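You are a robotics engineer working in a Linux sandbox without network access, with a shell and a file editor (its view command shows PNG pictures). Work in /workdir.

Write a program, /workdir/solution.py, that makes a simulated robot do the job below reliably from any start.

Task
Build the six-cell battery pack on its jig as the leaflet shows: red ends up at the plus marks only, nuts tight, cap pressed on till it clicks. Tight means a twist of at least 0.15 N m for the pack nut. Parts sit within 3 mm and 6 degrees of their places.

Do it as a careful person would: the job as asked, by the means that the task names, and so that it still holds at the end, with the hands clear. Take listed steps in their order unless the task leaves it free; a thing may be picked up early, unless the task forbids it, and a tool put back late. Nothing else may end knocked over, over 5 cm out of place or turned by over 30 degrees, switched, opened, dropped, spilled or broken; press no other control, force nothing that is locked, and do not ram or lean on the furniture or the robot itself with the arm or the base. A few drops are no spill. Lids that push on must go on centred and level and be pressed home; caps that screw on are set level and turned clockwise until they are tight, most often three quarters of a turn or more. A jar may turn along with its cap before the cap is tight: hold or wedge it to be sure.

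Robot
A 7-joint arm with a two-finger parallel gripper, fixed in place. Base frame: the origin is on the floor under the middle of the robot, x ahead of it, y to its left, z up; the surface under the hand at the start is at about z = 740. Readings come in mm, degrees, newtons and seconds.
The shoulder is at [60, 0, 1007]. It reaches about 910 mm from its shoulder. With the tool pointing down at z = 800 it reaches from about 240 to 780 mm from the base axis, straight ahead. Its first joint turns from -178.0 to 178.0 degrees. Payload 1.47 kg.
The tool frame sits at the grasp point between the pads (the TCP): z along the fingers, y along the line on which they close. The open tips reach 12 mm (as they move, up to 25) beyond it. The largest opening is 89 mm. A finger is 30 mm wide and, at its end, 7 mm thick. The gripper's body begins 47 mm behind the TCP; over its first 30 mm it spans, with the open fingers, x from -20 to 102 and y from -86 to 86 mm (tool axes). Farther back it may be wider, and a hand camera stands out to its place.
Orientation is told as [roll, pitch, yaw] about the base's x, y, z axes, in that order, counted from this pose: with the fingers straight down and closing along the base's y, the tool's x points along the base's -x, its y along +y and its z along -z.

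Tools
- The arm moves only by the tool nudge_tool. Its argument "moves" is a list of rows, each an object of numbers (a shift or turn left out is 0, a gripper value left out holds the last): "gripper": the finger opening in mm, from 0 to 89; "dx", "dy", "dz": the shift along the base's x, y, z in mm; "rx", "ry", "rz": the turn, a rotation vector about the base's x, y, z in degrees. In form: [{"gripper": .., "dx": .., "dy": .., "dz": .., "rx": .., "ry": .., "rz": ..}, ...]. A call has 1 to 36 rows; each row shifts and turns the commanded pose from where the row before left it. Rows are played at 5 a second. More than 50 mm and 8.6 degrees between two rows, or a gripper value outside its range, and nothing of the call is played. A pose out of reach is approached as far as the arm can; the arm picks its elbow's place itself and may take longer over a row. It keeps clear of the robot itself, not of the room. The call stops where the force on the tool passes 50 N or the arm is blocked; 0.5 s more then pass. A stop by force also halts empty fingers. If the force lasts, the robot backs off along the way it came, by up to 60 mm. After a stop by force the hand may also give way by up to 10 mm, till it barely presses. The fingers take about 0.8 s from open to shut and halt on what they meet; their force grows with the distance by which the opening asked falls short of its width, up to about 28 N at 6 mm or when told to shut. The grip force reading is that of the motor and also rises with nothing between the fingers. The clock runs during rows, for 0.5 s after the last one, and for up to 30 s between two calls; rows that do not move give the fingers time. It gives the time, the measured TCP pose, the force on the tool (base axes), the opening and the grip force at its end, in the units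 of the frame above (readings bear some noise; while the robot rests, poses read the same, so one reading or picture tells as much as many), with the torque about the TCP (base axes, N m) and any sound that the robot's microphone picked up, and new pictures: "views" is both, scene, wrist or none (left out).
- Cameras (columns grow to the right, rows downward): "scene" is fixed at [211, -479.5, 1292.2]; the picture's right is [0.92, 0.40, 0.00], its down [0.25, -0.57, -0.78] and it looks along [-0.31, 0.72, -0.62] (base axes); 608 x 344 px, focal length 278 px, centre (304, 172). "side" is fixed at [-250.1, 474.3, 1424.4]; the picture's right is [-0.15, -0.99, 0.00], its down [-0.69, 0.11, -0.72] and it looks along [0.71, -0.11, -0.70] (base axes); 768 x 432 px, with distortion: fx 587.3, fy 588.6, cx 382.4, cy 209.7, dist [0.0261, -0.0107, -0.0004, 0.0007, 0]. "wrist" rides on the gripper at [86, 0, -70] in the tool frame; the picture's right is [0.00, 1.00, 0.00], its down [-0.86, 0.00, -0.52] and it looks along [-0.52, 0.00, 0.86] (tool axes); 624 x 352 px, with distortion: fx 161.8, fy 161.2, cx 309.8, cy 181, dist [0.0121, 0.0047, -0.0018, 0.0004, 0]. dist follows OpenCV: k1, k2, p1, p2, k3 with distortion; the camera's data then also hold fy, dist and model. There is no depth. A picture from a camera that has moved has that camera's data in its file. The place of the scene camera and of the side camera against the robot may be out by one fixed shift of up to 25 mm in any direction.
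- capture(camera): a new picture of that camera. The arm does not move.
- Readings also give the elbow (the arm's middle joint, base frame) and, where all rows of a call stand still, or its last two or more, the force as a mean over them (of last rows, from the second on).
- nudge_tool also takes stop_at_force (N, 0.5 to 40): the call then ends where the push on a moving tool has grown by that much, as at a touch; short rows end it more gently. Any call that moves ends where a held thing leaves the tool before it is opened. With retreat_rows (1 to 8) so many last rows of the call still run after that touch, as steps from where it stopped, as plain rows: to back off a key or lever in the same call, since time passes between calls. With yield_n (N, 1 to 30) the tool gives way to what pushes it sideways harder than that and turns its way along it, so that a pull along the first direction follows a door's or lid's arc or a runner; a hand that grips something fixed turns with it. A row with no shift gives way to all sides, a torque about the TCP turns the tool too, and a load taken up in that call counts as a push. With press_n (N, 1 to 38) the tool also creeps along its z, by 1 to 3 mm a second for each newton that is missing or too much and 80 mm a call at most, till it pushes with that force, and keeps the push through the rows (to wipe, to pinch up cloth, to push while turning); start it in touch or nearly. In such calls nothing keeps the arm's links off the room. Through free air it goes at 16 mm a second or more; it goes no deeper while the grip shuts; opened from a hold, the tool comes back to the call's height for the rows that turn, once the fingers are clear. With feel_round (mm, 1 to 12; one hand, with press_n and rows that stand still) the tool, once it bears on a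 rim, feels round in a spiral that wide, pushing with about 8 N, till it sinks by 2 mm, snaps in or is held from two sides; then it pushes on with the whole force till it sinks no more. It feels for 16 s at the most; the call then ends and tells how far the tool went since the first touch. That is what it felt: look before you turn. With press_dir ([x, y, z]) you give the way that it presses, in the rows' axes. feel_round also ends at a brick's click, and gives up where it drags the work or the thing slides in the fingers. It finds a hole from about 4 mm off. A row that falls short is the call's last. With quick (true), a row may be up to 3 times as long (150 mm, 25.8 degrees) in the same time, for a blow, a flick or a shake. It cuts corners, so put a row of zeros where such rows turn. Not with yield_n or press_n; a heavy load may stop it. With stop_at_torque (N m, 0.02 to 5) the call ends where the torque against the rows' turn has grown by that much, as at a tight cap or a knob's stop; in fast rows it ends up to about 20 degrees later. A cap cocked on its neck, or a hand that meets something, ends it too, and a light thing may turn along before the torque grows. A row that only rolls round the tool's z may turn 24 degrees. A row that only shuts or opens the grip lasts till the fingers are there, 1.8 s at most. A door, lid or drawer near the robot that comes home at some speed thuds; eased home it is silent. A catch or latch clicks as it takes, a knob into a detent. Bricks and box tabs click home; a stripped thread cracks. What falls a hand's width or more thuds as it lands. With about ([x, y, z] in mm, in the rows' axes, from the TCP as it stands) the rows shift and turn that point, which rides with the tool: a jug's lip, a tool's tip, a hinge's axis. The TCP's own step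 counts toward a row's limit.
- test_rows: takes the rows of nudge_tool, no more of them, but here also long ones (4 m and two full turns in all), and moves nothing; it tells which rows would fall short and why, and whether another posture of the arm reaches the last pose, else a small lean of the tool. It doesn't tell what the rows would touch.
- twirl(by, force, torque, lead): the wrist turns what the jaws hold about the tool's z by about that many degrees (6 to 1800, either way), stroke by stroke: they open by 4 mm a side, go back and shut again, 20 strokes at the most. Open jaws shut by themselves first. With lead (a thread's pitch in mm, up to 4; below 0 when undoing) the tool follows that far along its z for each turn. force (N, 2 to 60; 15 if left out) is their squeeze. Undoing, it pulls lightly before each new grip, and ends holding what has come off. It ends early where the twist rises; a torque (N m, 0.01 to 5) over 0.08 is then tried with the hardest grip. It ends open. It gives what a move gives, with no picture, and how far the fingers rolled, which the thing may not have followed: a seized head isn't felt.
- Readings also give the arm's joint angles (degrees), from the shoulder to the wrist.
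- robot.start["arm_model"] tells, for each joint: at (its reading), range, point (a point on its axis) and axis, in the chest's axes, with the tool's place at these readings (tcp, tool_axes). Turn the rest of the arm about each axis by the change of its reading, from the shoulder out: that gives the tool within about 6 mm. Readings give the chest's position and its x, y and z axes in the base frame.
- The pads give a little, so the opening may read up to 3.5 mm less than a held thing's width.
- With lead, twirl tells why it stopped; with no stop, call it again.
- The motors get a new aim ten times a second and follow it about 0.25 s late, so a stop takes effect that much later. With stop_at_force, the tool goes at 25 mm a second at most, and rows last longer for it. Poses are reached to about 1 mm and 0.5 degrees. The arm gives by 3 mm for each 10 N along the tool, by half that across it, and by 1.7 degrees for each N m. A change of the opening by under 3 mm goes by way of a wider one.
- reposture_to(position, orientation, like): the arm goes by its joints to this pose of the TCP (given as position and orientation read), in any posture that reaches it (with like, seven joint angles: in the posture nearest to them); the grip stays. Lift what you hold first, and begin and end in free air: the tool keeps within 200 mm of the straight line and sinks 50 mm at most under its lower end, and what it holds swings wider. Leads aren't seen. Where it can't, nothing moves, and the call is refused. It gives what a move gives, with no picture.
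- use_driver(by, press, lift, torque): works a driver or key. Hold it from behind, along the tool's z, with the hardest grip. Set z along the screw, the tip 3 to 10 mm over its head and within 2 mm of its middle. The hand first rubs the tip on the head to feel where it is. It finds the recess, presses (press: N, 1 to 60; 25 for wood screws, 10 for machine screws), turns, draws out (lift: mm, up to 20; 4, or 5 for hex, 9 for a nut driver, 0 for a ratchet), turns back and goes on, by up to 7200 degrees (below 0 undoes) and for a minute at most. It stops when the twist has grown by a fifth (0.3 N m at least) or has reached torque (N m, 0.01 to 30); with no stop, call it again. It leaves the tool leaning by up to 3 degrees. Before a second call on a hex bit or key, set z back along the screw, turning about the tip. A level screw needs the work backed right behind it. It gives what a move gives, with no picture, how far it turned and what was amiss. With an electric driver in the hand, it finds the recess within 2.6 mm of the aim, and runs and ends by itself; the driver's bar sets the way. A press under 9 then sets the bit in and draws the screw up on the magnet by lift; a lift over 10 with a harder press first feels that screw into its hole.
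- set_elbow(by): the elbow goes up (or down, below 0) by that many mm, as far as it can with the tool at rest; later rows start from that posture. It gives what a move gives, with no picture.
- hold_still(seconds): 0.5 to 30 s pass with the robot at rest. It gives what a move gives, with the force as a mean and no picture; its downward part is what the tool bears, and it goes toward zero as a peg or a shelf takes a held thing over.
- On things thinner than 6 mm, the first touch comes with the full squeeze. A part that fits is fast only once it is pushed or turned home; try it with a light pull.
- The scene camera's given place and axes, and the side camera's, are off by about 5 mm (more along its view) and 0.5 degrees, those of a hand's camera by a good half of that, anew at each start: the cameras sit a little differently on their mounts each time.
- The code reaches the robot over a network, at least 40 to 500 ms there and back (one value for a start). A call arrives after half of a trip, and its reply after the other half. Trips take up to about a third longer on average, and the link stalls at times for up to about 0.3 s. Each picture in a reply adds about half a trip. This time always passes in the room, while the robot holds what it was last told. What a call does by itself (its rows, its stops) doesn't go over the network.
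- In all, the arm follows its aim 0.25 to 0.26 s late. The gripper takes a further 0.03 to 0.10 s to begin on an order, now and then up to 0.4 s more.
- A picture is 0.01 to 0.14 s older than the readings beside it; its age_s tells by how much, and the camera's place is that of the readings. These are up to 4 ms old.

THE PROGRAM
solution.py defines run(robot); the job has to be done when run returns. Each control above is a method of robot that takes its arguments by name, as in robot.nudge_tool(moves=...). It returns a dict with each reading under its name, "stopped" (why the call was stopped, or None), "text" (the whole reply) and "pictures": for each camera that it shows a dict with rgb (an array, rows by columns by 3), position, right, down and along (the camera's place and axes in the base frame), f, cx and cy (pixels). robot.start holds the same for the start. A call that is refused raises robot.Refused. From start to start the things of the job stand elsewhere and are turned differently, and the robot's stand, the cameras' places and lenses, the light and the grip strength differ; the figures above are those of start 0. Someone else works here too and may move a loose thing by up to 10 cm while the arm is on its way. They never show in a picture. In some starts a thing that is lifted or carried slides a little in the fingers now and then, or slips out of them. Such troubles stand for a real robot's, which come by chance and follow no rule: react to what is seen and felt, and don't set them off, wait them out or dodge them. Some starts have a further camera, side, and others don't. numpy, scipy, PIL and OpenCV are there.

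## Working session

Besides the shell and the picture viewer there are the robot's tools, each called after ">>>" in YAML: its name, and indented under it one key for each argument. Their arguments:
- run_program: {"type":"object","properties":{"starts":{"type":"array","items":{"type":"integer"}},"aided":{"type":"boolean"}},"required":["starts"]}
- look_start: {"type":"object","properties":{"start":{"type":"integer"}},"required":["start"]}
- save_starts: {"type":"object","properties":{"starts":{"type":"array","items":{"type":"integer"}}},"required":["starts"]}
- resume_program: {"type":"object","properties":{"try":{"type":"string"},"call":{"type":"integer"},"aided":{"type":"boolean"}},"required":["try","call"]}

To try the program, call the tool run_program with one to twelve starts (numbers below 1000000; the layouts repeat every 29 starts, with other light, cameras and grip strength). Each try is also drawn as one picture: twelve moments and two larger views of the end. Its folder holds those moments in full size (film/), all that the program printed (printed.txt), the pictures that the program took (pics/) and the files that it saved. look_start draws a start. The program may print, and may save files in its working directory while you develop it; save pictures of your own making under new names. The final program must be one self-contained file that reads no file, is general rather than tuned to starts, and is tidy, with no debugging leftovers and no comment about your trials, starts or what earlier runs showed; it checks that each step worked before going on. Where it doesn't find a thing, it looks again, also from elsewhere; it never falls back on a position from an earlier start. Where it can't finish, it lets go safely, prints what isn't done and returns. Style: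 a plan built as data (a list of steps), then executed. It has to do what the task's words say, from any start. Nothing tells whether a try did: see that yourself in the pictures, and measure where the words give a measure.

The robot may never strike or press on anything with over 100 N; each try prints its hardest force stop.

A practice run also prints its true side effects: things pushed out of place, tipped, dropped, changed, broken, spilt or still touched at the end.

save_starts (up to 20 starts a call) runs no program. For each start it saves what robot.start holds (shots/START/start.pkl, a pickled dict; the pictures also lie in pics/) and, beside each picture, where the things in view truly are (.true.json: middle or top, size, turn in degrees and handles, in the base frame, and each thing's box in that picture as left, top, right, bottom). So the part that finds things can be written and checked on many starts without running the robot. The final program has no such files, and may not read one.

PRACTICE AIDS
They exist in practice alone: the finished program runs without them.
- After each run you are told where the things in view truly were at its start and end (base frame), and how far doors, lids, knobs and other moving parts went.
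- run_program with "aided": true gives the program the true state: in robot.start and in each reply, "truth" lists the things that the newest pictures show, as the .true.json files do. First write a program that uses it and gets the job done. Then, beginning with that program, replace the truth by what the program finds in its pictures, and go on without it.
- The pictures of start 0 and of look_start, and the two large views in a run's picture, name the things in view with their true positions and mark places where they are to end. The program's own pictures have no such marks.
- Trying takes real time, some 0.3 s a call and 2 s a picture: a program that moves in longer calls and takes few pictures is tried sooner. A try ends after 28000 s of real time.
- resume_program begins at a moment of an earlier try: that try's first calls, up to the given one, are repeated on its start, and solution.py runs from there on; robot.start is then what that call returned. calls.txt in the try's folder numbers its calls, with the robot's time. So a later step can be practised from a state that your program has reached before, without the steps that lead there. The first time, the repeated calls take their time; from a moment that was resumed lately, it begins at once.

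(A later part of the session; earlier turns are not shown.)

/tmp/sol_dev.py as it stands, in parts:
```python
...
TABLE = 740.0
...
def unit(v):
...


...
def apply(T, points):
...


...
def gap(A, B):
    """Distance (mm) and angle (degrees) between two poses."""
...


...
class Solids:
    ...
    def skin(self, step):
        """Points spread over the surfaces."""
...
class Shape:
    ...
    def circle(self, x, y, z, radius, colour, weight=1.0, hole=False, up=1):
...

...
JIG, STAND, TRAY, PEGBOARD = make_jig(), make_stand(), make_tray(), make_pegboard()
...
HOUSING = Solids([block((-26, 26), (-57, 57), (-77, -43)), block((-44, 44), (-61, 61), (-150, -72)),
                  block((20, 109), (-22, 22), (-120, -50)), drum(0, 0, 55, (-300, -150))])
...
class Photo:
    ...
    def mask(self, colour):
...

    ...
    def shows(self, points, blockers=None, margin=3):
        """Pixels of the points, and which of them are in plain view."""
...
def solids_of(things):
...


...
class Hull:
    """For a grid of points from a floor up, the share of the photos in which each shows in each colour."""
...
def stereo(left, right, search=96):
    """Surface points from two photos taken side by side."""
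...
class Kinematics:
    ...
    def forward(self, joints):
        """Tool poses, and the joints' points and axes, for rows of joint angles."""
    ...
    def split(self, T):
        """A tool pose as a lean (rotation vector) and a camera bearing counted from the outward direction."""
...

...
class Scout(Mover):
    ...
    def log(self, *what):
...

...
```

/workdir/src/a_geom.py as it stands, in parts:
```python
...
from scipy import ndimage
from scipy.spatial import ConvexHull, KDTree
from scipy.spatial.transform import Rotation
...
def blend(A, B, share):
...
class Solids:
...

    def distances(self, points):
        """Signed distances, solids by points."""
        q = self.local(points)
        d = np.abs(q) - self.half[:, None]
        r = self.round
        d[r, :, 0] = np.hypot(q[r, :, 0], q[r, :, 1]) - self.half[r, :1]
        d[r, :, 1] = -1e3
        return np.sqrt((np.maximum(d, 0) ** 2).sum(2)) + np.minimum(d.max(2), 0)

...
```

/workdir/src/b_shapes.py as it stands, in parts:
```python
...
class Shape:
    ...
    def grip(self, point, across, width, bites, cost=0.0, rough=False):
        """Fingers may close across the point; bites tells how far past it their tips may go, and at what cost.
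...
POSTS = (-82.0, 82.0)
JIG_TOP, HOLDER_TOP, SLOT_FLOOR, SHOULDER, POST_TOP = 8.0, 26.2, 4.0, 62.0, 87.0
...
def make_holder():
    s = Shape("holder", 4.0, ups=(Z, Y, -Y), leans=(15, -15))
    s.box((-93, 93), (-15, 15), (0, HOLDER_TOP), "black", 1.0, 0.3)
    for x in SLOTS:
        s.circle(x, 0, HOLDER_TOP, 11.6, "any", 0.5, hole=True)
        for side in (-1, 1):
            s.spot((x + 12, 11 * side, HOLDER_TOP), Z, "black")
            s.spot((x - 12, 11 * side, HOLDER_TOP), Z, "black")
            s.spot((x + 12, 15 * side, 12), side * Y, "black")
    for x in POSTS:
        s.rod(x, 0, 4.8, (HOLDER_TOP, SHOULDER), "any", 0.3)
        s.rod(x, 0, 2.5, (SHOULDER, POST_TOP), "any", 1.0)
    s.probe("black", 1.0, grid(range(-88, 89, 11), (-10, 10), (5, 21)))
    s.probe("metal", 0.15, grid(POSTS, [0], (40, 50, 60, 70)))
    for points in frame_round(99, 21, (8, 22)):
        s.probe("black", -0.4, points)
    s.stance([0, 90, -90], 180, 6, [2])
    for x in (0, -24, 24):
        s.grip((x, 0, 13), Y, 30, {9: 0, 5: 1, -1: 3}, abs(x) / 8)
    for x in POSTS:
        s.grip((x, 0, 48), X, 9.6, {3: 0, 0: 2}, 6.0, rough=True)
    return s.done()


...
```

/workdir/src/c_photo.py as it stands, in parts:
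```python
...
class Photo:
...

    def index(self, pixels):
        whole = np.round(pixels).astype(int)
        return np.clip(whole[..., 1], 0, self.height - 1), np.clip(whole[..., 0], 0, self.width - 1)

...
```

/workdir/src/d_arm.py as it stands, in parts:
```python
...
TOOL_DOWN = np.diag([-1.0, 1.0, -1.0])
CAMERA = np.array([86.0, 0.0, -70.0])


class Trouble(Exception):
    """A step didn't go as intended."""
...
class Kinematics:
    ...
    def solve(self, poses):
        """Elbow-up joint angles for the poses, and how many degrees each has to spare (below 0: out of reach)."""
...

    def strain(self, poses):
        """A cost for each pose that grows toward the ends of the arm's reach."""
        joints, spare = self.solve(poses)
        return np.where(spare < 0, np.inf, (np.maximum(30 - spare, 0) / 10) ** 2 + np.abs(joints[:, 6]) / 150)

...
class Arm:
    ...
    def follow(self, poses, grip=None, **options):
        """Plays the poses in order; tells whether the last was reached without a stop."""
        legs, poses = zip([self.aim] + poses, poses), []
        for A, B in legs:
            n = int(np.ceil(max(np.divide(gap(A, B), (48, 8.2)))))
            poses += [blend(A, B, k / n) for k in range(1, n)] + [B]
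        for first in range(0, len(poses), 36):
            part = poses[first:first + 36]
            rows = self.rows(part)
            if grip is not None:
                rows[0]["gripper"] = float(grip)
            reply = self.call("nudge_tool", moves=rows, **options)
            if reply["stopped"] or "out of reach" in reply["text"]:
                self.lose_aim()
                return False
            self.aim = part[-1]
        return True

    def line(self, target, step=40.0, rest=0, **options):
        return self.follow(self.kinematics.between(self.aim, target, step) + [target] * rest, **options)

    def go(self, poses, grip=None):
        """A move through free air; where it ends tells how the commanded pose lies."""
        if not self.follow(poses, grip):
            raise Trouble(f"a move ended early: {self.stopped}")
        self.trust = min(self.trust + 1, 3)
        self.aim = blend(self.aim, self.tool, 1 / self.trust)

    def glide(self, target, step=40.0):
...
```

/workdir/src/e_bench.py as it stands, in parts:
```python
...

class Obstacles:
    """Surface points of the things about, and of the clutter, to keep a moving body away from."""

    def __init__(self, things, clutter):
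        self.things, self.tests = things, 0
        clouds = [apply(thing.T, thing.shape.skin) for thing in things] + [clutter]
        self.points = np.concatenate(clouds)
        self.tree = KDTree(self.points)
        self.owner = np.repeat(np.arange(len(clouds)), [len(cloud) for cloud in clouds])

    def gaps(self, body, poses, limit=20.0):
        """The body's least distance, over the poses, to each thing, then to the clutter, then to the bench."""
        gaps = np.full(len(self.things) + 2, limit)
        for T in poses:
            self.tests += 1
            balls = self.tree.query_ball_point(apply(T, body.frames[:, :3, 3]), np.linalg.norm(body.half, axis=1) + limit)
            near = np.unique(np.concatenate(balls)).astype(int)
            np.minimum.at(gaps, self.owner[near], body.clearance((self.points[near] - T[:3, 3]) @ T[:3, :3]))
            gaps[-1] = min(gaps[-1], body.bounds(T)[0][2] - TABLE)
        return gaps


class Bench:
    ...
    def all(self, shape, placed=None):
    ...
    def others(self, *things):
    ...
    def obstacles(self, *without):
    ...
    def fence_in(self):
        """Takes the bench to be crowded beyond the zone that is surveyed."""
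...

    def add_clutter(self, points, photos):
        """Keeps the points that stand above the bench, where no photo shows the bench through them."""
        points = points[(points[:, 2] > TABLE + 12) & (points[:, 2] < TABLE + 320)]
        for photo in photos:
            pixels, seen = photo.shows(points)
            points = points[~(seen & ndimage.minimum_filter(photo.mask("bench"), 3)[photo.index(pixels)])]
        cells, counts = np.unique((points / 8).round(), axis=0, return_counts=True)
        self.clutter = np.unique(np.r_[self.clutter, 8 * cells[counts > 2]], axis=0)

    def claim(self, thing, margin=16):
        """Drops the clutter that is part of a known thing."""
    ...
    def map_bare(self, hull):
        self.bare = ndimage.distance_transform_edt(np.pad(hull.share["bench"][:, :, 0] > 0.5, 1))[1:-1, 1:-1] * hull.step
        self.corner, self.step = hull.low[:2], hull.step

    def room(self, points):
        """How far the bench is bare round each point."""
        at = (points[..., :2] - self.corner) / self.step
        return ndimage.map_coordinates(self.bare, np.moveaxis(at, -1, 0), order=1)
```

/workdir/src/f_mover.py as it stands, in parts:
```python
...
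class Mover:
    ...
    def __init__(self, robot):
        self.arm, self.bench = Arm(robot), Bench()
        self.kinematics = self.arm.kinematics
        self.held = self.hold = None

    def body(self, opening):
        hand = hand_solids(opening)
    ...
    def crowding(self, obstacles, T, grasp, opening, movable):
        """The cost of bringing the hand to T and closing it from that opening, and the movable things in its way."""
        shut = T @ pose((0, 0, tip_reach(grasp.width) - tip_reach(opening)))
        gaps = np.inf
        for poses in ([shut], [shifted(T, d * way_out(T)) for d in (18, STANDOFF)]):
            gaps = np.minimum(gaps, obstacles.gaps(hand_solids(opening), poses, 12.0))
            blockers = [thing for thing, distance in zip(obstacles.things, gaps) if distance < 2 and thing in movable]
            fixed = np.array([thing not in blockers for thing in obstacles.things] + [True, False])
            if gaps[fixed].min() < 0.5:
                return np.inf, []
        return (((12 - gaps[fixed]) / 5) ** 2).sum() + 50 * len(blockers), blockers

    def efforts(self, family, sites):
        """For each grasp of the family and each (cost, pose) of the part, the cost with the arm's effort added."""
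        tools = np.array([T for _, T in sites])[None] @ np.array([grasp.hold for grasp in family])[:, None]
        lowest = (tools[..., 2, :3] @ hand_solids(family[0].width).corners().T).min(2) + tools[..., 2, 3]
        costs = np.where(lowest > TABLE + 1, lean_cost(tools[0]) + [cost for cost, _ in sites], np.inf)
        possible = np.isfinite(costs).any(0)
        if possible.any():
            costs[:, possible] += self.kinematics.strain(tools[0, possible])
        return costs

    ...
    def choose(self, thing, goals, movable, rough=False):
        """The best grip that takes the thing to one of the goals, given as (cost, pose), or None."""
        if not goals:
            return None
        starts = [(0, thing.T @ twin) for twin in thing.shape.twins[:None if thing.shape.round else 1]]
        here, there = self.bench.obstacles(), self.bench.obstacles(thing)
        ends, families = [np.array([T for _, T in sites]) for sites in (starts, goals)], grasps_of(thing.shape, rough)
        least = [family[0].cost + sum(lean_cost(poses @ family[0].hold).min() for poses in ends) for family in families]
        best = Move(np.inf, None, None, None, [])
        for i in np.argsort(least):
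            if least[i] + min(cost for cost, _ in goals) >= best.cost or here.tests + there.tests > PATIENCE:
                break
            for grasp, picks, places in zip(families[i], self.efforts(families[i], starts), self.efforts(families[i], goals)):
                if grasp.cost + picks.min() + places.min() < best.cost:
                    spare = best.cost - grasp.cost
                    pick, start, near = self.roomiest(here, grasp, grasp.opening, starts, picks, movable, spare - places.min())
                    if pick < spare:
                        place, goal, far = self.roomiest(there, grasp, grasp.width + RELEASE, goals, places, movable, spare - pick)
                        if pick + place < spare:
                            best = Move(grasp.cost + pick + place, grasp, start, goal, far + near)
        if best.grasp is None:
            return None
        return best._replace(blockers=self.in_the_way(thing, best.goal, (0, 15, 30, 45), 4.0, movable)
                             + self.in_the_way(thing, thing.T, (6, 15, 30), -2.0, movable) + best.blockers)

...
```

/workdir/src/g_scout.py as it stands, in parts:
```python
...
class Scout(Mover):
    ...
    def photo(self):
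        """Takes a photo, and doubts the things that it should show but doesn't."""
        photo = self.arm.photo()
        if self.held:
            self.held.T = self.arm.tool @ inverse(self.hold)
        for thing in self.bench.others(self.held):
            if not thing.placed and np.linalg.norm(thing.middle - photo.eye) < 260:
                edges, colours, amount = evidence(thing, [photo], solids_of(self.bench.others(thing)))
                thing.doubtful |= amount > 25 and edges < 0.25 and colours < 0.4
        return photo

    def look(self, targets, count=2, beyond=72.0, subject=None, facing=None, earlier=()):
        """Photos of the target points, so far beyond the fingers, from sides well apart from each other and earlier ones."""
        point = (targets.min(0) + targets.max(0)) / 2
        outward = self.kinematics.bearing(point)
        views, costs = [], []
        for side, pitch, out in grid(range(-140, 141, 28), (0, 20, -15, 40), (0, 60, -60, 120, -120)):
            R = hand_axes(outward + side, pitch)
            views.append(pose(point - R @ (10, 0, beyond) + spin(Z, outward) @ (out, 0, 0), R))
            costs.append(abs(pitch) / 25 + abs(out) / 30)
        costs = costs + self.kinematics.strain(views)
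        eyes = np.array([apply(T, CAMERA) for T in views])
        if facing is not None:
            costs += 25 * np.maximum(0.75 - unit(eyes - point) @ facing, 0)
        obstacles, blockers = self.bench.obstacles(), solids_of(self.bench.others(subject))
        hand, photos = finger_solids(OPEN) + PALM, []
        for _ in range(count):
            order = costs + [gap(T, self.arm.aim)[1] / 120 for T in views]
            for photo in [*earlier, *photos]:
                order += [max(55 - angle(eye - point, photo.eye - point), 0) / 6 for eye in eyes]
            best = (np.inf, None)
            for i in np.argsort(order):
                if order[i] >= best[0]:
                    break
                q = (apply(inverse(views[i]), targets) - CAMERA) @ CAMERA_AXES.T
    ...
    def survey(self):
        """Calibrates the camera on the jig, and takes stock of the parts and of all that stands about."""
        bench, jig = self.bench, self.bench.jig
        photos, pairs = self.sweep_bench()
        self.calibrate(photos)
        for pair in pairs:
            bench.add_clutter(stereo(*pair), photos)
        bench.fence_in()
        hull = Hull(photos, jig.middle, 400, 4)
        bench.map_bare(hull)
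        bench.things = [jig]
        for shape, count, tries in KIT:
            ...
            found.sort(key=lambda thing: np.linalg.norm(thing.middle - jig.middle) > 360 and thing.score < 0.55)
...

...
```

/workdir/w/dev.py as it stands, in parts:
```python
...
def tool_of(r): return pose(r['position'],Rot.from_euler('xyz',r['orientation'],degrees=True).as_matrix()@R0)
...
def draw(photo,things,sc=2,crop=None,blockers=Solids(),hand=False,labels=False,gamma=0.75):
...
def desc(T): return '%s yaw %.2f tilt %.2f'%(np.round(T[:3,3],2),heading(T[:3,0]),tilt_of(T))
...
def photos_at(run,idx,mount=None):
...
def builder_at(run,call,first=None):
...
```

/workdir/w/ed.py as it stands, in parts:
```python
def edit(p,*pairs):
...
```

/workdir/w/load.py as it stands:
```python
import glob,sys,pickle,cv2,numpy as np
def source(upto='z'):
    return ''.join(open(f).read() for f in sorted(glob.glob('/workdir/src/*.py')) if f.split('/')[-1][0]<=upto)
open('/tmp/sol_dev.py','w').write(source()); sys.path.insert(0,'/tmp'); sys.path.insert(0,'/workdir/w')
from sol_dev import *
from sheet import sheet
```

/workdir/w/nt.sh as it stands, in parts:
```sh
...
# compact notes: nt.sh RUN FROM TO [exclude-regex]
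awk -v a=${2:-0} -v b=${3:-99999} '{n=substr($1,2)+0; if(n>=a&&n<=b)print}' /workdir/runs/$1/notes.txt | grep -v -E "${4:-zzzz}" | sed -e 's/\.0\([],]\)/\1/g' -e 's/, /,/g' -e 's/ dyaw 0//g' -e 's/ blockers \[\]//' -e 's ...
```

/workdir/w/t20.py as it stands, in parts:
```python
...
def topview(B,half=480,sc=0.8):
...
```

```bash
cd /workdir; python3 w/cl.py 026_start9 "list(range(88,116))" | sed -e 's/; the commanded.*//' -e 's/the force on the tool changed by as much as was asked/FORCE/' -e 's/hardest press of base, trunk or arm so far/hp/' | cut -c1-200; cd w; python3 - <<'E'
from dev import *
import glob
L=pickle.load(open('../runs/026_start9/log.pkl','rb'))
print(L[0][1]['arm_model']['range'])
for i in (87,91,92,93,94,95,97,98,99,102,104,105,108,109,110,111):
    print(i,[(t['centre'],t['tilt'],t['yaw']) for t in L[i][1].get('truth',[]) if t['name']=='cell holder'])
for run in sorted(glob.glob('../runs/02[356]*')):
    L=pickle.load(open(run+'/log.pkl','rb')); q=np.array([r['joint angles'] for _,r in L if 'joint angles' in r])
    print(run[8:],'q4 max',q[:,3].max(),'n>155',(q[:,3]>155).sum(),'oor',[(i,int(r['joint angles'][3])) for i,(_,r) in enumerate(L) if 'out of reach' in r['text']],[l for l in L[-1][1]['text'].splitlines() if 'hardest' in l])
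B=builder_at('../runs/026_start9',86)
import t20
im,px=t20.topview(B)
L=pickle.load(open('../runs/026_start9/log.pkl','rb')); T=tool_of(L[108][1])
for p in apply(T,HOUSING.skin(10)): cv2.circle(im,px(p),1,(255,0,255),-1)
cv2.circle(im,px(L[108][1]['elbow']),6,(0,255,0),-1)
P,_=photos_at('../runs/026_start9',(96,107))
cv2.imwrite('o1.png',np.hstack([im[:704],np.vstack([draw(p,[],1) for p in P])]))
E
```

```text
#88 nudge 18 [599, -108, 835] [0, 10, 174] q [-60, 30, 51, 117, -35, 38, 19] F [0, 0, 0] w28 
#90 nudge 5 [598, -108, 811] [0, 10, 174] q [-58, 32, 48, 117, -38, 36, 20] F [0, 0, 0] w28 
#91 nudge 4 [600, -108, 794] [0, 10, 174] q [-55, 34, 45, 117, -40, 35, 22] F [0, 0, 0] w28 
#92 nudge 2 [600, -109, 795] [0, 10, 174] q [-55, 34, 45, 117, -40, 35, 22] F [0, 0, 0] w10 
#93 nudge 6 [600, -109, 821] [0, 10, 174] q [-59, 31, 50, 116, -38, 38, 20] F [-1, -1, -2] w10 
#94 nudge 4 [600, -109, 906] [0, 10, 174] q [-65, 22, 58, 114, -26, 47, 12] F [0, 0, 0] w10 
#95 nudge 19 [508, -321, 828] [-1, 78, 149] q [-37, 50, -4, 136, -10, -85, 2] F [1, 0, -1] w10 
#97 nudge 1 [508, -322, 827] [0, 78, 150] q [-37, 50, -4, 136, -10, -85, 2] F [0, 0, 0] w10 
#98 nudge 4 [510, -324, 838] [1, 78, 151] q [-36, 48, -4, 137, -10, -84, 2] F [0, 0, -1] w10 the wrist leant on something, up to 58 N | hp: 57 N | stops so far: 1 | stopped in row 4: the arm was block
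#99 nudge 20 [510, -325, 830] [2, 79, 152] q [-37, 51, -4, 135, -10, -85, 2] F [0, -1, -1] w10 the wrist leant on something, up to 57 N | hp: 57 N | stops so far: 2 | stopped in row 8: the arm was blo
#100 nudge 5 [510, -326, 868] [2, 79, 152] q [-36, 43, -5, 139, -10, -82, 2] F [0, 0, 0] w10 the wrist leant on something, up to 15 N | hp: 57 N | stops so far: 2
#102 nudge 5 [508, -320, 830] [3, 79, 153] q [-36, 51, -4, 136, -9, -86, 2] F [0, 0, -2] w10 the wrist leant on something, up to 46 N | hp: 57 N | stops so far: 2
#104 nudge 1 [509, -319, 831] [3, 79, 154] q [-36, 51, -4, 136, -9, -86, 1] F [-1, 0, -2] w10 the wrist leant on something, up to 57 N | hp: 57 N | stops so far: 3 | stopped in row 1: the arm was bloc
#105 nudge 16 [509, -320, 833] [5, 80, 155] q [-36, 51, -4, 136, -9, -87, 1] F [-1, -1, -2] w10 the wrist leant on something, up to 57 N | hp: 57 N | stops so far: 4 | stopped in row 3: the arm was bl
#106 nudge 5 [510, -319, 872] [3, 80, 153] q [-36, 43, -4, 140, -10, -83, 2] F [1, -1, -1] w10 the wrist leant on something, up to 23 N | hp: 57 N | stops so far: 4
#108 nudge 5 [509, -322, 834] [2, 80, 152] q [-36, 51, -4, 136, -10, -87, 2] F [0, 0, -1] w10 the wrist leant on something, up to 36 N | hp: 57 N | stops so far: 5 | stopped in row 5: the arm was bloc
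#109 nudge 8 [509, -322, 835] [3, 80, 153] q [-36, 51, -4, 136, -10, -87, 2] F [0, 0, -1] w10 the wrist leant on something, up to 54 N | hp: 57 N | stops so far: 6 | stopped in row 3: the arm was bloc
#110 nudge 2 [509, -322, 836] [3, 80, 153] q [-36, 51, -4, 136, -10, -87, 2] F [0, 0, 0] w19 the wrist leant on something, up to 15 N | hp: 57 N | stops so far: 6
#111 nudge 5 [508, -323, 874] [3, 80, 153] q [-36, 43, -5, 140, -10, -83, 2] F [-1, 1, 1] w19 the wrist leant on something, up to 15 N | hp: 57 N | stops so far: 6
#112 nudge 6 [506, -323, 1000] [3, 80, 153] q [-36, 16, -7, 148, -14, -65, 5] F [-1, 0, 0] w19 hp: 57 N | stops so far: 6
#113 repos 0 [385, -233, 1021] [0, 10, 144] q [-34, -23, -1, 133, -1, 60, 1] F [-1, 0, 0] w19 hp: 57 N | stops so far: 6
#114 nudge 14 [558, -256, 865] [0, 0, 153] q [-31, 24, 5, 104, -2, 53, 1] F [0, 0, 0] w89 hp: 57 N | stops so far: 6
[[-175.0, 175.0], [-116.0, 118.0], [-175.0, 175.0], [-3.0, 181.0], [-175.0, 175.0], [-95.0, 178.0], [-175.0, 175.0]]
87 [([599.0, -26.0, 770.0], 69, 84.0)]
91 [([599.0, -26.0, 770.0], 69, 84.0)]
92 [([599.0, -26.0, 770.0], 69, 84.0)]
93 [([603.0, -28.0, 786.0], 63, 81.0)]
94 [([605.0, -28.0, 867.0], 62, 79.0)]
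95 [([579.0, -270.0, 811.0], 7, 49.0)]
97 [([580.0, -270.0, 809.0], 6, 49.0)]
98 [([582.0, -272.0, 821.0], 7, 49.0)]
99 [([582.0, -274.0, 812.0], 8, 49.0)]
102 [([579.0, -268.0, 813.0], 8, 49.0)]
104 [([580.0, -268.0, 813.0], 8, 50.0)]
105 [([581.0, -268.0, 815.0], 8, 50.0)]
108 [([580.0, -270.0, 817.0], 8, 50.0)]
109 [([581.0, -270.0, 818.0], 9, 50.0)]
110 [([525.0, -229.0, 755.0], 90, 52.0)]
111 [([525.0, -229.0, 755.0], 90, 52.0)]
023_start14 q4 max 148.2 n>155 0 oor [(701, 24)] ['stops so far: 1, the hardest at 50 N']
023_start19 q4 max 171.9 n>155 68 oor [] ['stops so far: 1, the hardest at 50 N']
023_start26 q4 max 151.3 n>155 0 oor [] []
023_start5 q4 max 140.8 n>155 0 oor [(51, 21), (53, 21), (55, 21), (57, 22), (59, 24), (60, 23), (62, 22)] []
025_start14 q4 max 148.0 n>155 0 oor [] []
025_start3 q4 max 147.4 n>155 0 oor [] []
025_start34 q4 max 148.6 n>155 0 oor [] []
025_start7 q4 max 151.6 n>155 0 oor [] []
026_start1 q4 max 156.4 n>155 1 oor [] []
026_start10 q4 max 178.8 n>155 33 oor [] []
026_start11 q4 max 180.9 n>155 28 oor [] []
026_start2 q4 max 148.9 n>155 0 oor [] []
026_start4 q4 max 163.2 n>155 6 oor [] []
026_start6 q4 max 163.6 n>155 25 oor [] []
026_start8 q4 max 144.1 n>155 0 oor [] []
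026_start9 q4 max 179.1 n>155 46 oor [(361, 168), (362, 168), (363, 168), (367, 169), (565, 100), (566, 99)] ['hardest press of base, trunk or arm so far: 57 N']
```

View /workdir/w/o1.png

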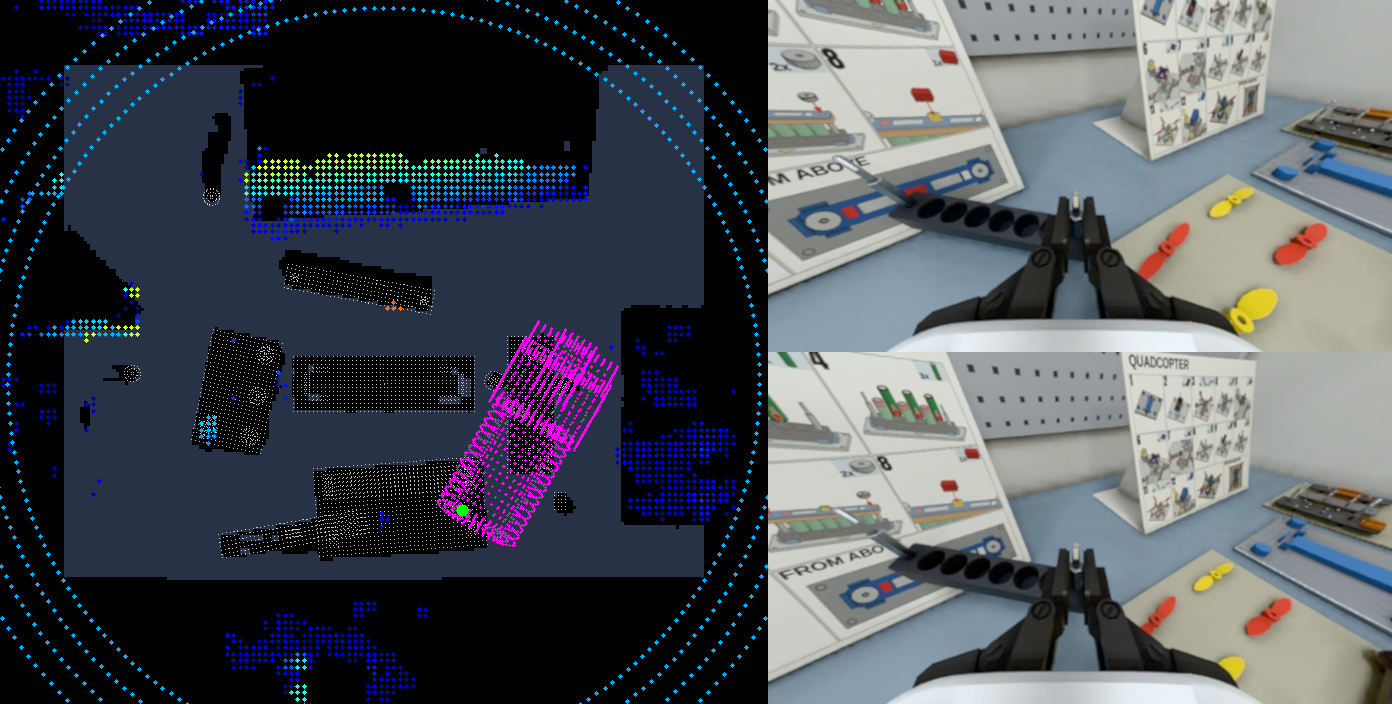

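```bash
cd /workdir/w; python3 - <<'E'
from dev import *
B=builder_at('../runs/026_start9',86); K=B.kinematics
L=pickle.load(open('../runs/026_start9/log.pkl','rb'))
for i in (95,99,100,112,88):
    q=np.array([L[i][1]['joint angles']]); R,p,pts,ax=K.forward(q); print(i,p.round(),pts[0,3:].round().tolist(),ax[0,5].round(2))
def hsv(p,u,v):
    c=p.balanced[v-2:v+3,u-2:u+3].mean((0,1)); return cv2.cvtColor(c[None,None],cv2.COLOR_RGB2HSV)[0,0].round(2).tolist()
P,_=photos_at('../runs/026_start11',(4,9,11,13,15,153,159))
for p in P:
    out=[]
    for name,pt in (('top',(535,300,880)),('side',(540,250,800)),('shadow',(545,235,740)),('bench',(520,100,740))):
        px,seen=p.shows(np.array([pt],float))
        if seen[0]: out.append((name,hsv(p,*px[0].astype(int))))
    print(p.i,out)
import glob
for run in sorted(glob.glob('../runs/026*')):
    P,_=photos_at(run,range(4,30)); H=[]
    for p in P:
        h=cv2.cvtColor(cv2.GaussianBlur(p.balanced,(0,0),0.5),cv2.COLOR_RGB2HSV)[p.mask('bench')]; H.append(h)
    H=np.concatenate(H); print(run[8:],np.percentile(H[:,0],[1,5,50,95,99]).round(),np.percentile(H[:,1],[1,5,50,95,99]).round(2))
E
```

```text
95 [[ 507. -322.  828.]] [[265.0, -158.0, 1154.0], [283.0, -196.0, 806.0], [283.0, -196.0, 806.0], [380.0, -249.0, 860.0]] [ 0.49  0.87 -0.03]
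99 [[ 510. -326.  830.]] [[267.0, -159.0, 1151.0], [286.0, -200.0, 803.0], [286.0, -200.0, 803.0], [383.0, -252.0, 858.0]] [ 0.49  0.87 -0.04]
100 [[ 510. -326.  868.]] [[249.0, -145.0, 1186.0], [286.0, -201.0, 841.0], [286.0, -201.0, 841.0], [383.0, -253.0, 897.0]] [ 0.49  0.87 -0.05]
112 [[ 505. -323. 1000.]] [[161.0, -80.0, 1276.0], [279.0, -202.0, 968.0], [279.0, -202.0, 968.0], [378.0, -250.0, 1026.0]] [ 0.48  0.87 -0.1 ]
88 [[ 598. -107.  834.]] [[182.0, -129.0, 1246.0], [483.0, -120.0, 1065.0], [483.0, -120.0, 1065.0], [573.0, -105.0, 982.0]] [-0.21  0.98 -0.05]
4 [('bench', [204.44000244140625, 0.25, 138.27999877929688])]
9 [('top', [216.8800048828125, 0.17000000178813934, 89.41999816894531]), ('side', [205.27000427246094, 0.25, 67.44999694824219]), ('shadow', [203.1699981689453, 0.27000001072883606, 110.56999969482422]), ('bench', [203.72000122070312, 0.25999999046325684, 144.8800048828125])]
11 [('top', [213.39999389648438, 0.18000000715255737, 90.22000122070312]), ('side', [206.47000122070312, 0.27000001072883606, 66.55999755859375]), ('shadow', [202.58999633789062, 0.2800000011920929, 110.44999694824219])]
13 [('top', [216.69000244140625, 0.18000000715255737, 94.54000091552734]), ('side', [208.9199981689453, 0.36000001430511475, 45.9900016784668]), ('shadow', [203.42999267578125, 0.2800000011920929, 107.33000183105469]), ('bench', [203.25, 0.3100000023841858, 97.19000244140625])]
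15 [('top', [211.85000610351562, 0.1599999964237213, 100.87000274658203]), ('side', [206.3300018310547, 0.36000001430511475, 43.56999969482422]), ('shadow', [201.92999267578125, 0.2800000011920929, 107.2699966430664]), ('bench', [201.5500030517578, 0.28999999165534973, 105.44000244140625])]
153 [('side', [202.22999572753906, 0.3400000035762787, 43.939998626708984]), ('shadow', [201.07000732421875, 0.3400000035762787, 70.68000030517578]), ('bench', [202.9199981689453, 0.25999999046325684, 119.44000244140625])]
159 [('side', [215.99000549316406, 0.25, 49.7400016784668]), ('shadow', [199.7899932861328, 0.3499999940395355, 62.90999984741211]), ('bench', [201.47000122070312, 0.27000001072883606, 111.2699966430664])]
026_start1 [199. 201. 204. 209. 215.] [0.16 0.19 0.24 0.28 0.35]
026_start10 [198. 201. 204. 208. 216.] [0.16 0.2  0.24 0.29 0.34]
026_start11 [199. 201. 204. 209. 217.] [0.15 0.19 0.24 0.28 0.34]
026_start2 [199. 201. 204. 209. 217.] [0.16 0.19 0.24 0.29 0.34]
026_start4 [200. 201. 204. 210. 217.] [0.16 0.2  0.25 0.3  0.36]
026_start6 [198. 201. 204. 210. 218.] [0.15 0.19 0.24 0.28 0.32]
026_start8 [200. 202. 204. 209. 219.] [0.16 0.19 0.25 0.29 0.34]
026_start9 [199. 201. 204. 208. 217.] [0.16 0.2  0.24 0.28 0.34]
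```

```bash
cd /workdir/w; cat ed.py; python3 - <<'E'
from ed import edit
edit('c_photo.py',('''    def index(self, pixels):''','''    @functools.cached_property
    def plain_bench(self):
        """The pixels that surely show the bench, and not something else of a bluish grey."""
        hue, sat, val = cv2.split(cv2.cvtColor(cv2.GaussianBlur(self.balanced, (0, 0), 1.0), cv2.COLOR_RGB2HSV))
        return ndimage.minimum_filter(self.mask("bench"), 3) & (hue < 211) & (sat > 0.19) & (val > 75)

    def index(self, pixels):'''))
edit('e_bench.py',('''    def add_clutter(self, points, photos):
        """Keeps the points that stand above the bench, where no photo shows the bench through them."""
        points = points[(points[:, 2] > TABLE + 12) & (points[:, 2] < TABLE + 320)]
        for photo in photos:
            pixels, seen = photo.shows(points)
            points = points[~(seen & ndimage.minimum_filter(photo.mask("bench"), 3)[photo.index(pixels)])]
        cells, counts = np.unique((points / 8).round(), axis=0, return_counts=True)
        self.clutter = np.unique(np.r_[self.clutter, 8 * cells[counts > 2]], axis=0)
''','''    def add_clutter(self, pair, photos):
        """Notes what a stereo pair shows above the bench. Tall things are taken to go on behind what is seen of them."""
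        points = stereo(*pair)
        points = opaque(points[(points[:, 2] > TABLE + 12) & (points[:, 2] < TABLE + 320)], photos)
        cells, counts = np.unique((points / 8).round(), axis=0, return_counts=True)
        points = 8 * cells[counts > 2]
        tall = points[points[:, 2] > TABLE + 100]
        behind = np.concatenate([tall + depth * unit((tall - pair[0].eye) * (1, 1, 0)) for depth in range(12, 73, 12)])
        self.clutter = np.unique(np.r_[self.clutter, points, opaque(8 * (behind / 8).round(), photos)], axis=0)
'''),('''class Obstacles:''','''def opaque(points, photos):
    """Those of the points through which no photo shows the bench."""
    for photo in photos:
        pixels, seen = photo.shows(points)
        points = points[~(seen & photo.plain_bench[photo.index(pixels)])]
    return points


class Obstacles:'''),
('''        self.bare = ndimage.distance_transform_edt(np.pad(hull.share["bench"][:, :, 0] > 0.5, 1))[1:-1, 1:-1] * hull.step
        self.corner, self.step = hull.low[:2], hull.step
''','''        self.corner, self.step = hull.low[:2], hull.step
        bare = np.pad(hull.share["bench"][:, :, 0] > 0.5, 1)
        covered = (self.clutter[self.clutter[:, 2] > TABLE + 100, :2] - self.corner) / self.step + 1
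        bare[tuple(np.clip(covered.round().astype(int), 0, len(bare) - 1).T)] = False
        self.bare = ndimage.distance_transform_edt(bare)[1:-1, 1:-1] * self.step
'''))
edit('g_scout.py',('bench.add_clutter(stereo(*pair), photos)','bench.add_clutter(pair, photos)'))
E
cat > t21.py <<'E'
from dev import *
import t20,sys,time
ims=[]
for run in sys.argv[1:]:
    run='../runs/'+run; S=pickle.load(open(run+'/states.pkl','rb')); k=sorted(S)[1]
    B=builder_at(run,k); b=B.bench; P,lens=photos_at(run,range(1,k+1),B.arm.lens.mount); old=len(b.clutter)
    pairs=[(p,q) for p,q in zip(P,P[1:]) if abs(np.linalg.norm(p.eye-q.eye)-50)<4 and gap(p.tool,q.tool)[1]<2]
    b.clutter=np.zeros((0,3)); t=time.process_time()
    for pr in pairs: b.add_clutter(pr,P)
    b.fence_in(); b.map_bare(Hull(P,b.jig.middle,400,4))
    for th in b.things: b.claim(th)
    print(run,len(pairs),old,len(b.clutter),time.process_time()-t)
    ims.append(t20.topview(B,440,0.6)[0])
cv2.imwrite('o1.png',np.vstack([np.hstack(ims[:3]),np.hstack(ims[3:])]))
E
python3 t21.py 026_start11 026_start9 026_start10 026_start1 026_start6 026_start8
```

```text
def edit(p,*pairs):
    p='/workdir/src/'+p; s=open(p).read()
    for a,b in pairs:
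        assert s.count(a)==1,(p,a,s.count(a))
        s=s.replace(a,b)
    open(p,'w').write(s)
../runs/026_start11 5 3715 5060 4.7772763419999995
../runs/026_start9 5 3863 5115 4.786573399999998
../runs/026_start10 5 3822 5532 4.758981005999999
../runs/026_start1 5 3598 5731 4.507625292
../runs/026_start6 5 3770 5587 5.082501592
../runs/026_start8 5 3451 4853 4.740562978
```

View /workdir/w/o1.png

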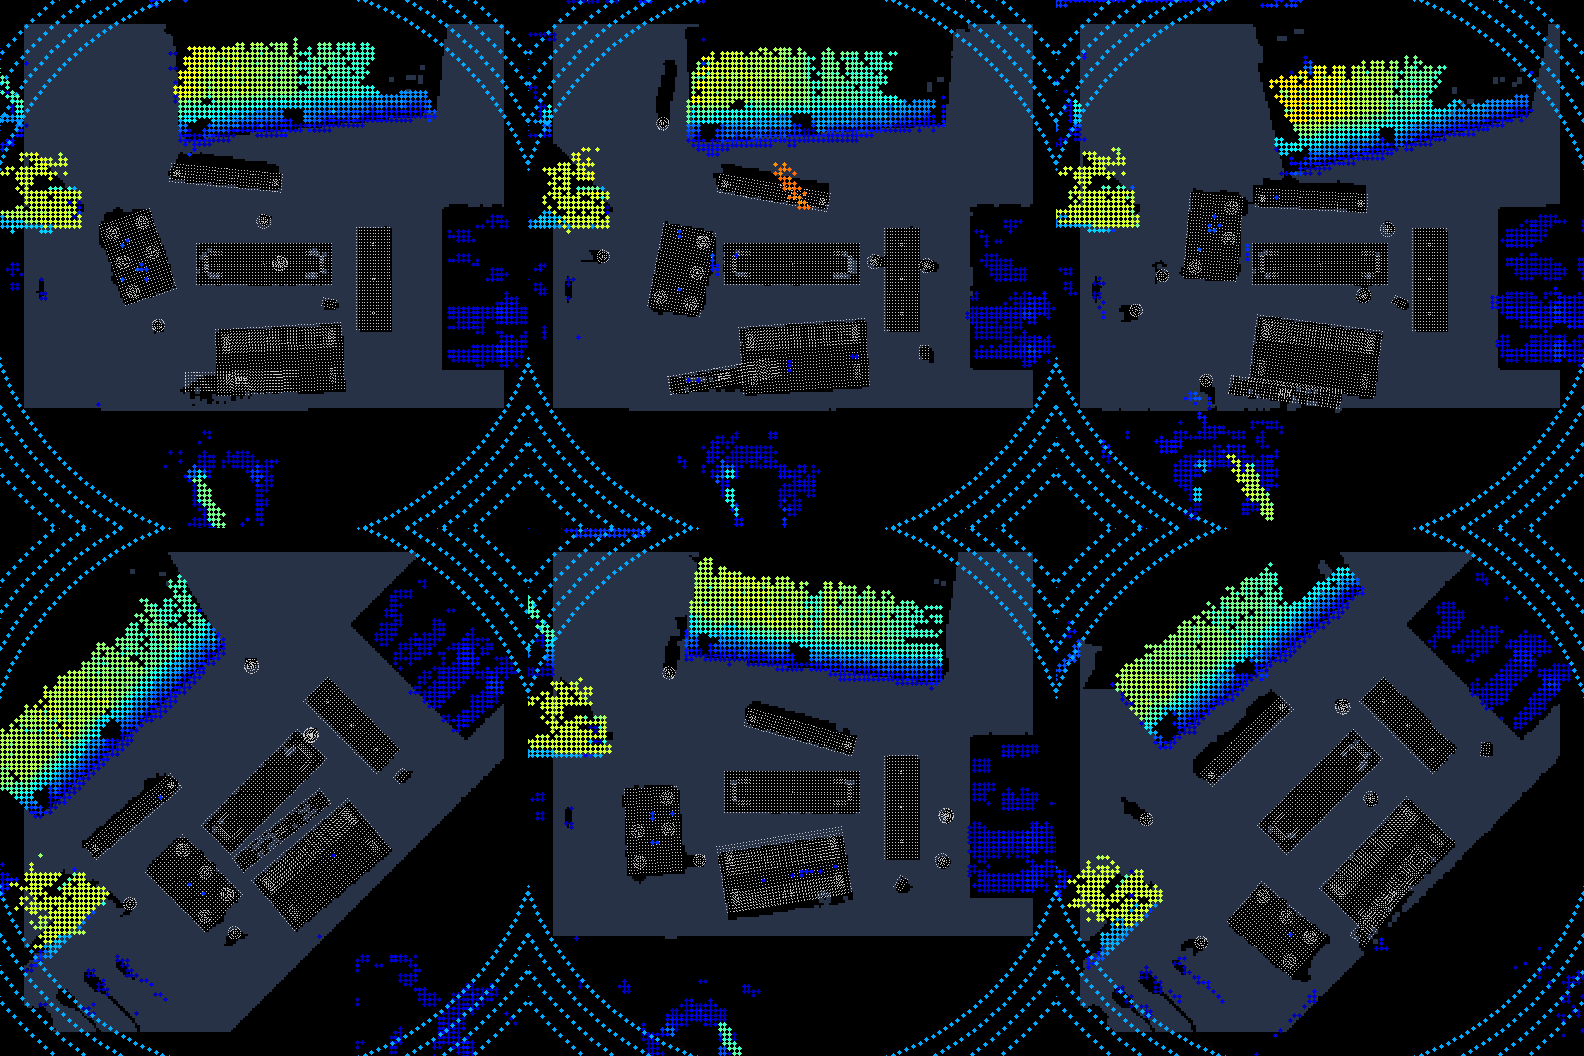

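```bash
cd /workdir/w; python3 - <<'E'
from ed import edit
edit('e_bench.py',('''        points = 8 * cells[counts > 2]
''','''        points = substantial(8 * cells[counts > 2])
'''),('''class Obstacles:''','''def substantial(points):
    """The points without the small clumps that hang in the air."""
    pairs = KDTree(points).query_pairs(25, output_type="ndarray")
    _, clump = connected_components(coo_array((np.ones(len(pairs)), pairs.T), (len(points),) * 2))
    return points[(np.bincount(clump)[clump] > 15) | np.isin(clump, clump[points[:, 2] < TABLE + 70])]


class Obstacles:'''),
('''    def gaps(self, body''','''    def distances(self, points):
        return np.minimum(self.tree.query(points)[0], points[:, 2] - TABLE)

    def gaps(self, body'''))
edit('a_geom.py',('from scipy.spatial import ConvexHull','from scipy.sparse import coo_array\nfrom scipy.sparse.csgraph import connected_components\nfrom scipy.spatial import ConvexHull'))
edit('d_arm.py',('''    def strain(self, poses):
        """A cost for each pose that grows toward the ends of the arm's reach."""
        joints, spare = self.solve(poses)
''','''    def strain(self, poses, obstacles):
        """A cost for each pose that grows toward the ends of the arm's reach, and as the wrist comes near to things."""
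        joints, spare = self.solve(poses)
        spare = np.minimum(spare, obstacles.distances(self.forward(joints)[2][:, 5]) - WRIST_RADIUS)
'''),('CAMERA = np.array([86.0, 0.0, -70.0])\n','CAMERA = np.array([86.0, 0.0, -70.0])\nWRIST_RADIUS = 75.0\n'),
('''            self.aim = part[-1]
        return True
''','''            self.aim = part[-1]
        self.trust = 1 if "press_n" in options else min(self.trust + 1, 4)
        self.aim = blend(self.aim, self.tool, 1 / self.trust)
        return True
'''),
('''        """Plays the poses in order; tells whether the last was reached without a stop."""''',
'''        """Plays the poses in order; tells whether the last was reached without a stop.

        Each move ends a little off at random, so the commanded pose is taken from the mean over the last few.
        """'''),
('''        """A move through free air; where it ends tells how the commanded pose lies."""
        if not self.follow(poses, grip):
            raise Trouble(f"a move ended early: {self.stopped}")
        self.trust = min(self.trust + 1, 3)
        self.aim = blend(self.aim, self.tool, 1 / self.trust)
''','''        """A move through free air."""
        if not self.follow(poses, grip):
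            raise Trouble(f"a move ended early: {self.stopped}")
'''))
edit('f_mover.py',('def efforts(self, family, sites):','def efforts(self, obstacles, family, sites):'),
('self.kinematics.strain(tools[0, possible])','self.kinematics.strain(tools[0, possible], obstacles)'),
('''            for grasp, picks, places in zip(families[i], self.efforts(families[i], starts), self.efforts(families[i], goals)):
''','''            for grasp, picks, places in zip(families[i], self.efforts(here, families[i], starts), self.efforts(there, families[i], goals)):
'''),
('''        self.held = self.hold = None
''','''        self.held = self.hold = None
        self.mishaps = []
'''),
('''        return (((12 - gaps[fixed]) / 5) ** 2).sum() + 50 * len(blockers), blockers
''','''        mishaps = sum(np.less(gap(T, other), (20, 35)).all() for other in self.mishaps)
        return (((12 - gaps[fixed]) / 5) ** 2).sum() + 50 * len(blockers) + 15 * mishaps, blockers
'''))
edit('g_scout.py',('''        costs = costs + self.kinematics.strain(views)
''','''        obstacles, blockers = self.bench.obstacles(), solids_of(self.bench.others(subject))
        costs = costs + self.kinematics.strain(views, obstacles)
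'''),('''        obstacles, blockers = self.bench.obstacles(), solids_of(self.bench.others(subject))
        hand, photos''','''        hand, photos'''),
('''            if not thing.placed and np''','''            if thing.shape.grips and not thing.placed and np'''))
edit('b_shapes.py',('leans=(15, -15))','leans=(38, -38))'),
('''    for x in POSTS:
        s.grip((x, 0, 48), X, 9.6, {3: 0, 0: 2}, 6.0, rough=True)
''','''    for x in (0, -24, 24):
        s.grip((x, 0, HOLDER_TOP / 2), Z, HOLDER_TOP, {-3: 0, -7: 2}, 6.0 + abs(x) / 8, rough=True)
'''))
E
grep -n "lose_aim" ../src/*.py
```

```text
../src/d_arm.py:146:    def lose_aim(self):
../src/d_arm.py:176:                self.lose_aim()
../src/d_arm.py:203:        self.lose_aim()
../src/h_handler.py:24:        arm.lose_aim()
../src/h_handler.py:43:            arm.lose_aim()
../src/h_handler.py:93:            arm.lose_aim()
../src/h_handler.py:102:            arm.lose_aim()
../src/h_handler.py:109:            arm.lose_aim()
../src/h_handler.py:192:        arm.lose_aim()
../src/h_handler.py:200:        self.arm.lose_aim()
../src/i_builder.py:148:            arm.lose_aim()
../src/i_builder.py:157:        self.arm.lose_aim()
../src/i_builder.py:177:        arm.lose_aim()
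../src/i_builder.py:217:                arm.lose_aim()
```

```bash
cd /workdir; grep -h -E "examine (parts tray|cell stand|nut tray|jig)" runs/02[3-6]*/notes.txt | cut -c1-160; grep -B6 -A2 "Looking round" runs/026_start6/notes.txt | cut -c1-150; cd w; python3 - <<'E'
from dev import *
import glob
# who was moved by someone else?
for run in sorted(glob.glob('../runs/02[356]*')):
    L=pickle.load(open(run+'/log.pkl','rb')); last={}
    for i,(t,r) in enumerate(L):
        for th in r.get('truth',[]):
            if th['name'] in('pack parts board','cell stand','nut board'):
                c=np.array(th['centre']); 
                if th['name'] in last and np.linalg.norm(c-last[th['name']])>3: print(run,i,th['name'],last[th['name']],c)
                last[th['name']]=c
B=builder_at('../runs/026_start6',30); t=B.bench.all(TRAY)[0]; print(desc(t.T),t.score)
E
```

```text
#65 t160 examine parts tray at [347.0, -147.0, 747.0]: 
#50 t125 examine cell at [411.0, 98.0, 780.0]: 0.77/0.95 [411.0, 97.0, 780.0] ? tilt 0
#55 t136 examine holder at [576.0, -174.0, 784.0]: 0.73/0.75 [576.0, -174.0, 784.0] ? tilt 0
#55 t136 marks [-0.04, -0.01, -0.01, -0.0, -0.01, -0.02] [nan, nan, nan, nan, nan, nan]
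#57 t141 marks [-0.03, -0.01, -0.01, -0.01, -0.01, -0.03] [nan, nan, nan, nan, nan, nan]
#60 t148 marks [-0.03, -0.01, -0.01, -0.01, -0.01, -0.03] [0.02, 0.58, 0.02, 0.59, -0.01, 0.55]
#65 t160 examine parts tray at [347.0, -147.0, 747.0]: 
#72 t174 !! Looking round: the parts tray wasn't found.
#72 t174 move cost 6.4 grasp 1.9 open 48 tilt 12>12 blockers [] goal [476.0, -160.0, 748.0]
#74 t179 standoff 0.71/174
[ 346.74 -146.79  740.  ] yaw 99.23 tilt 0.00 0.16808995230473006
```

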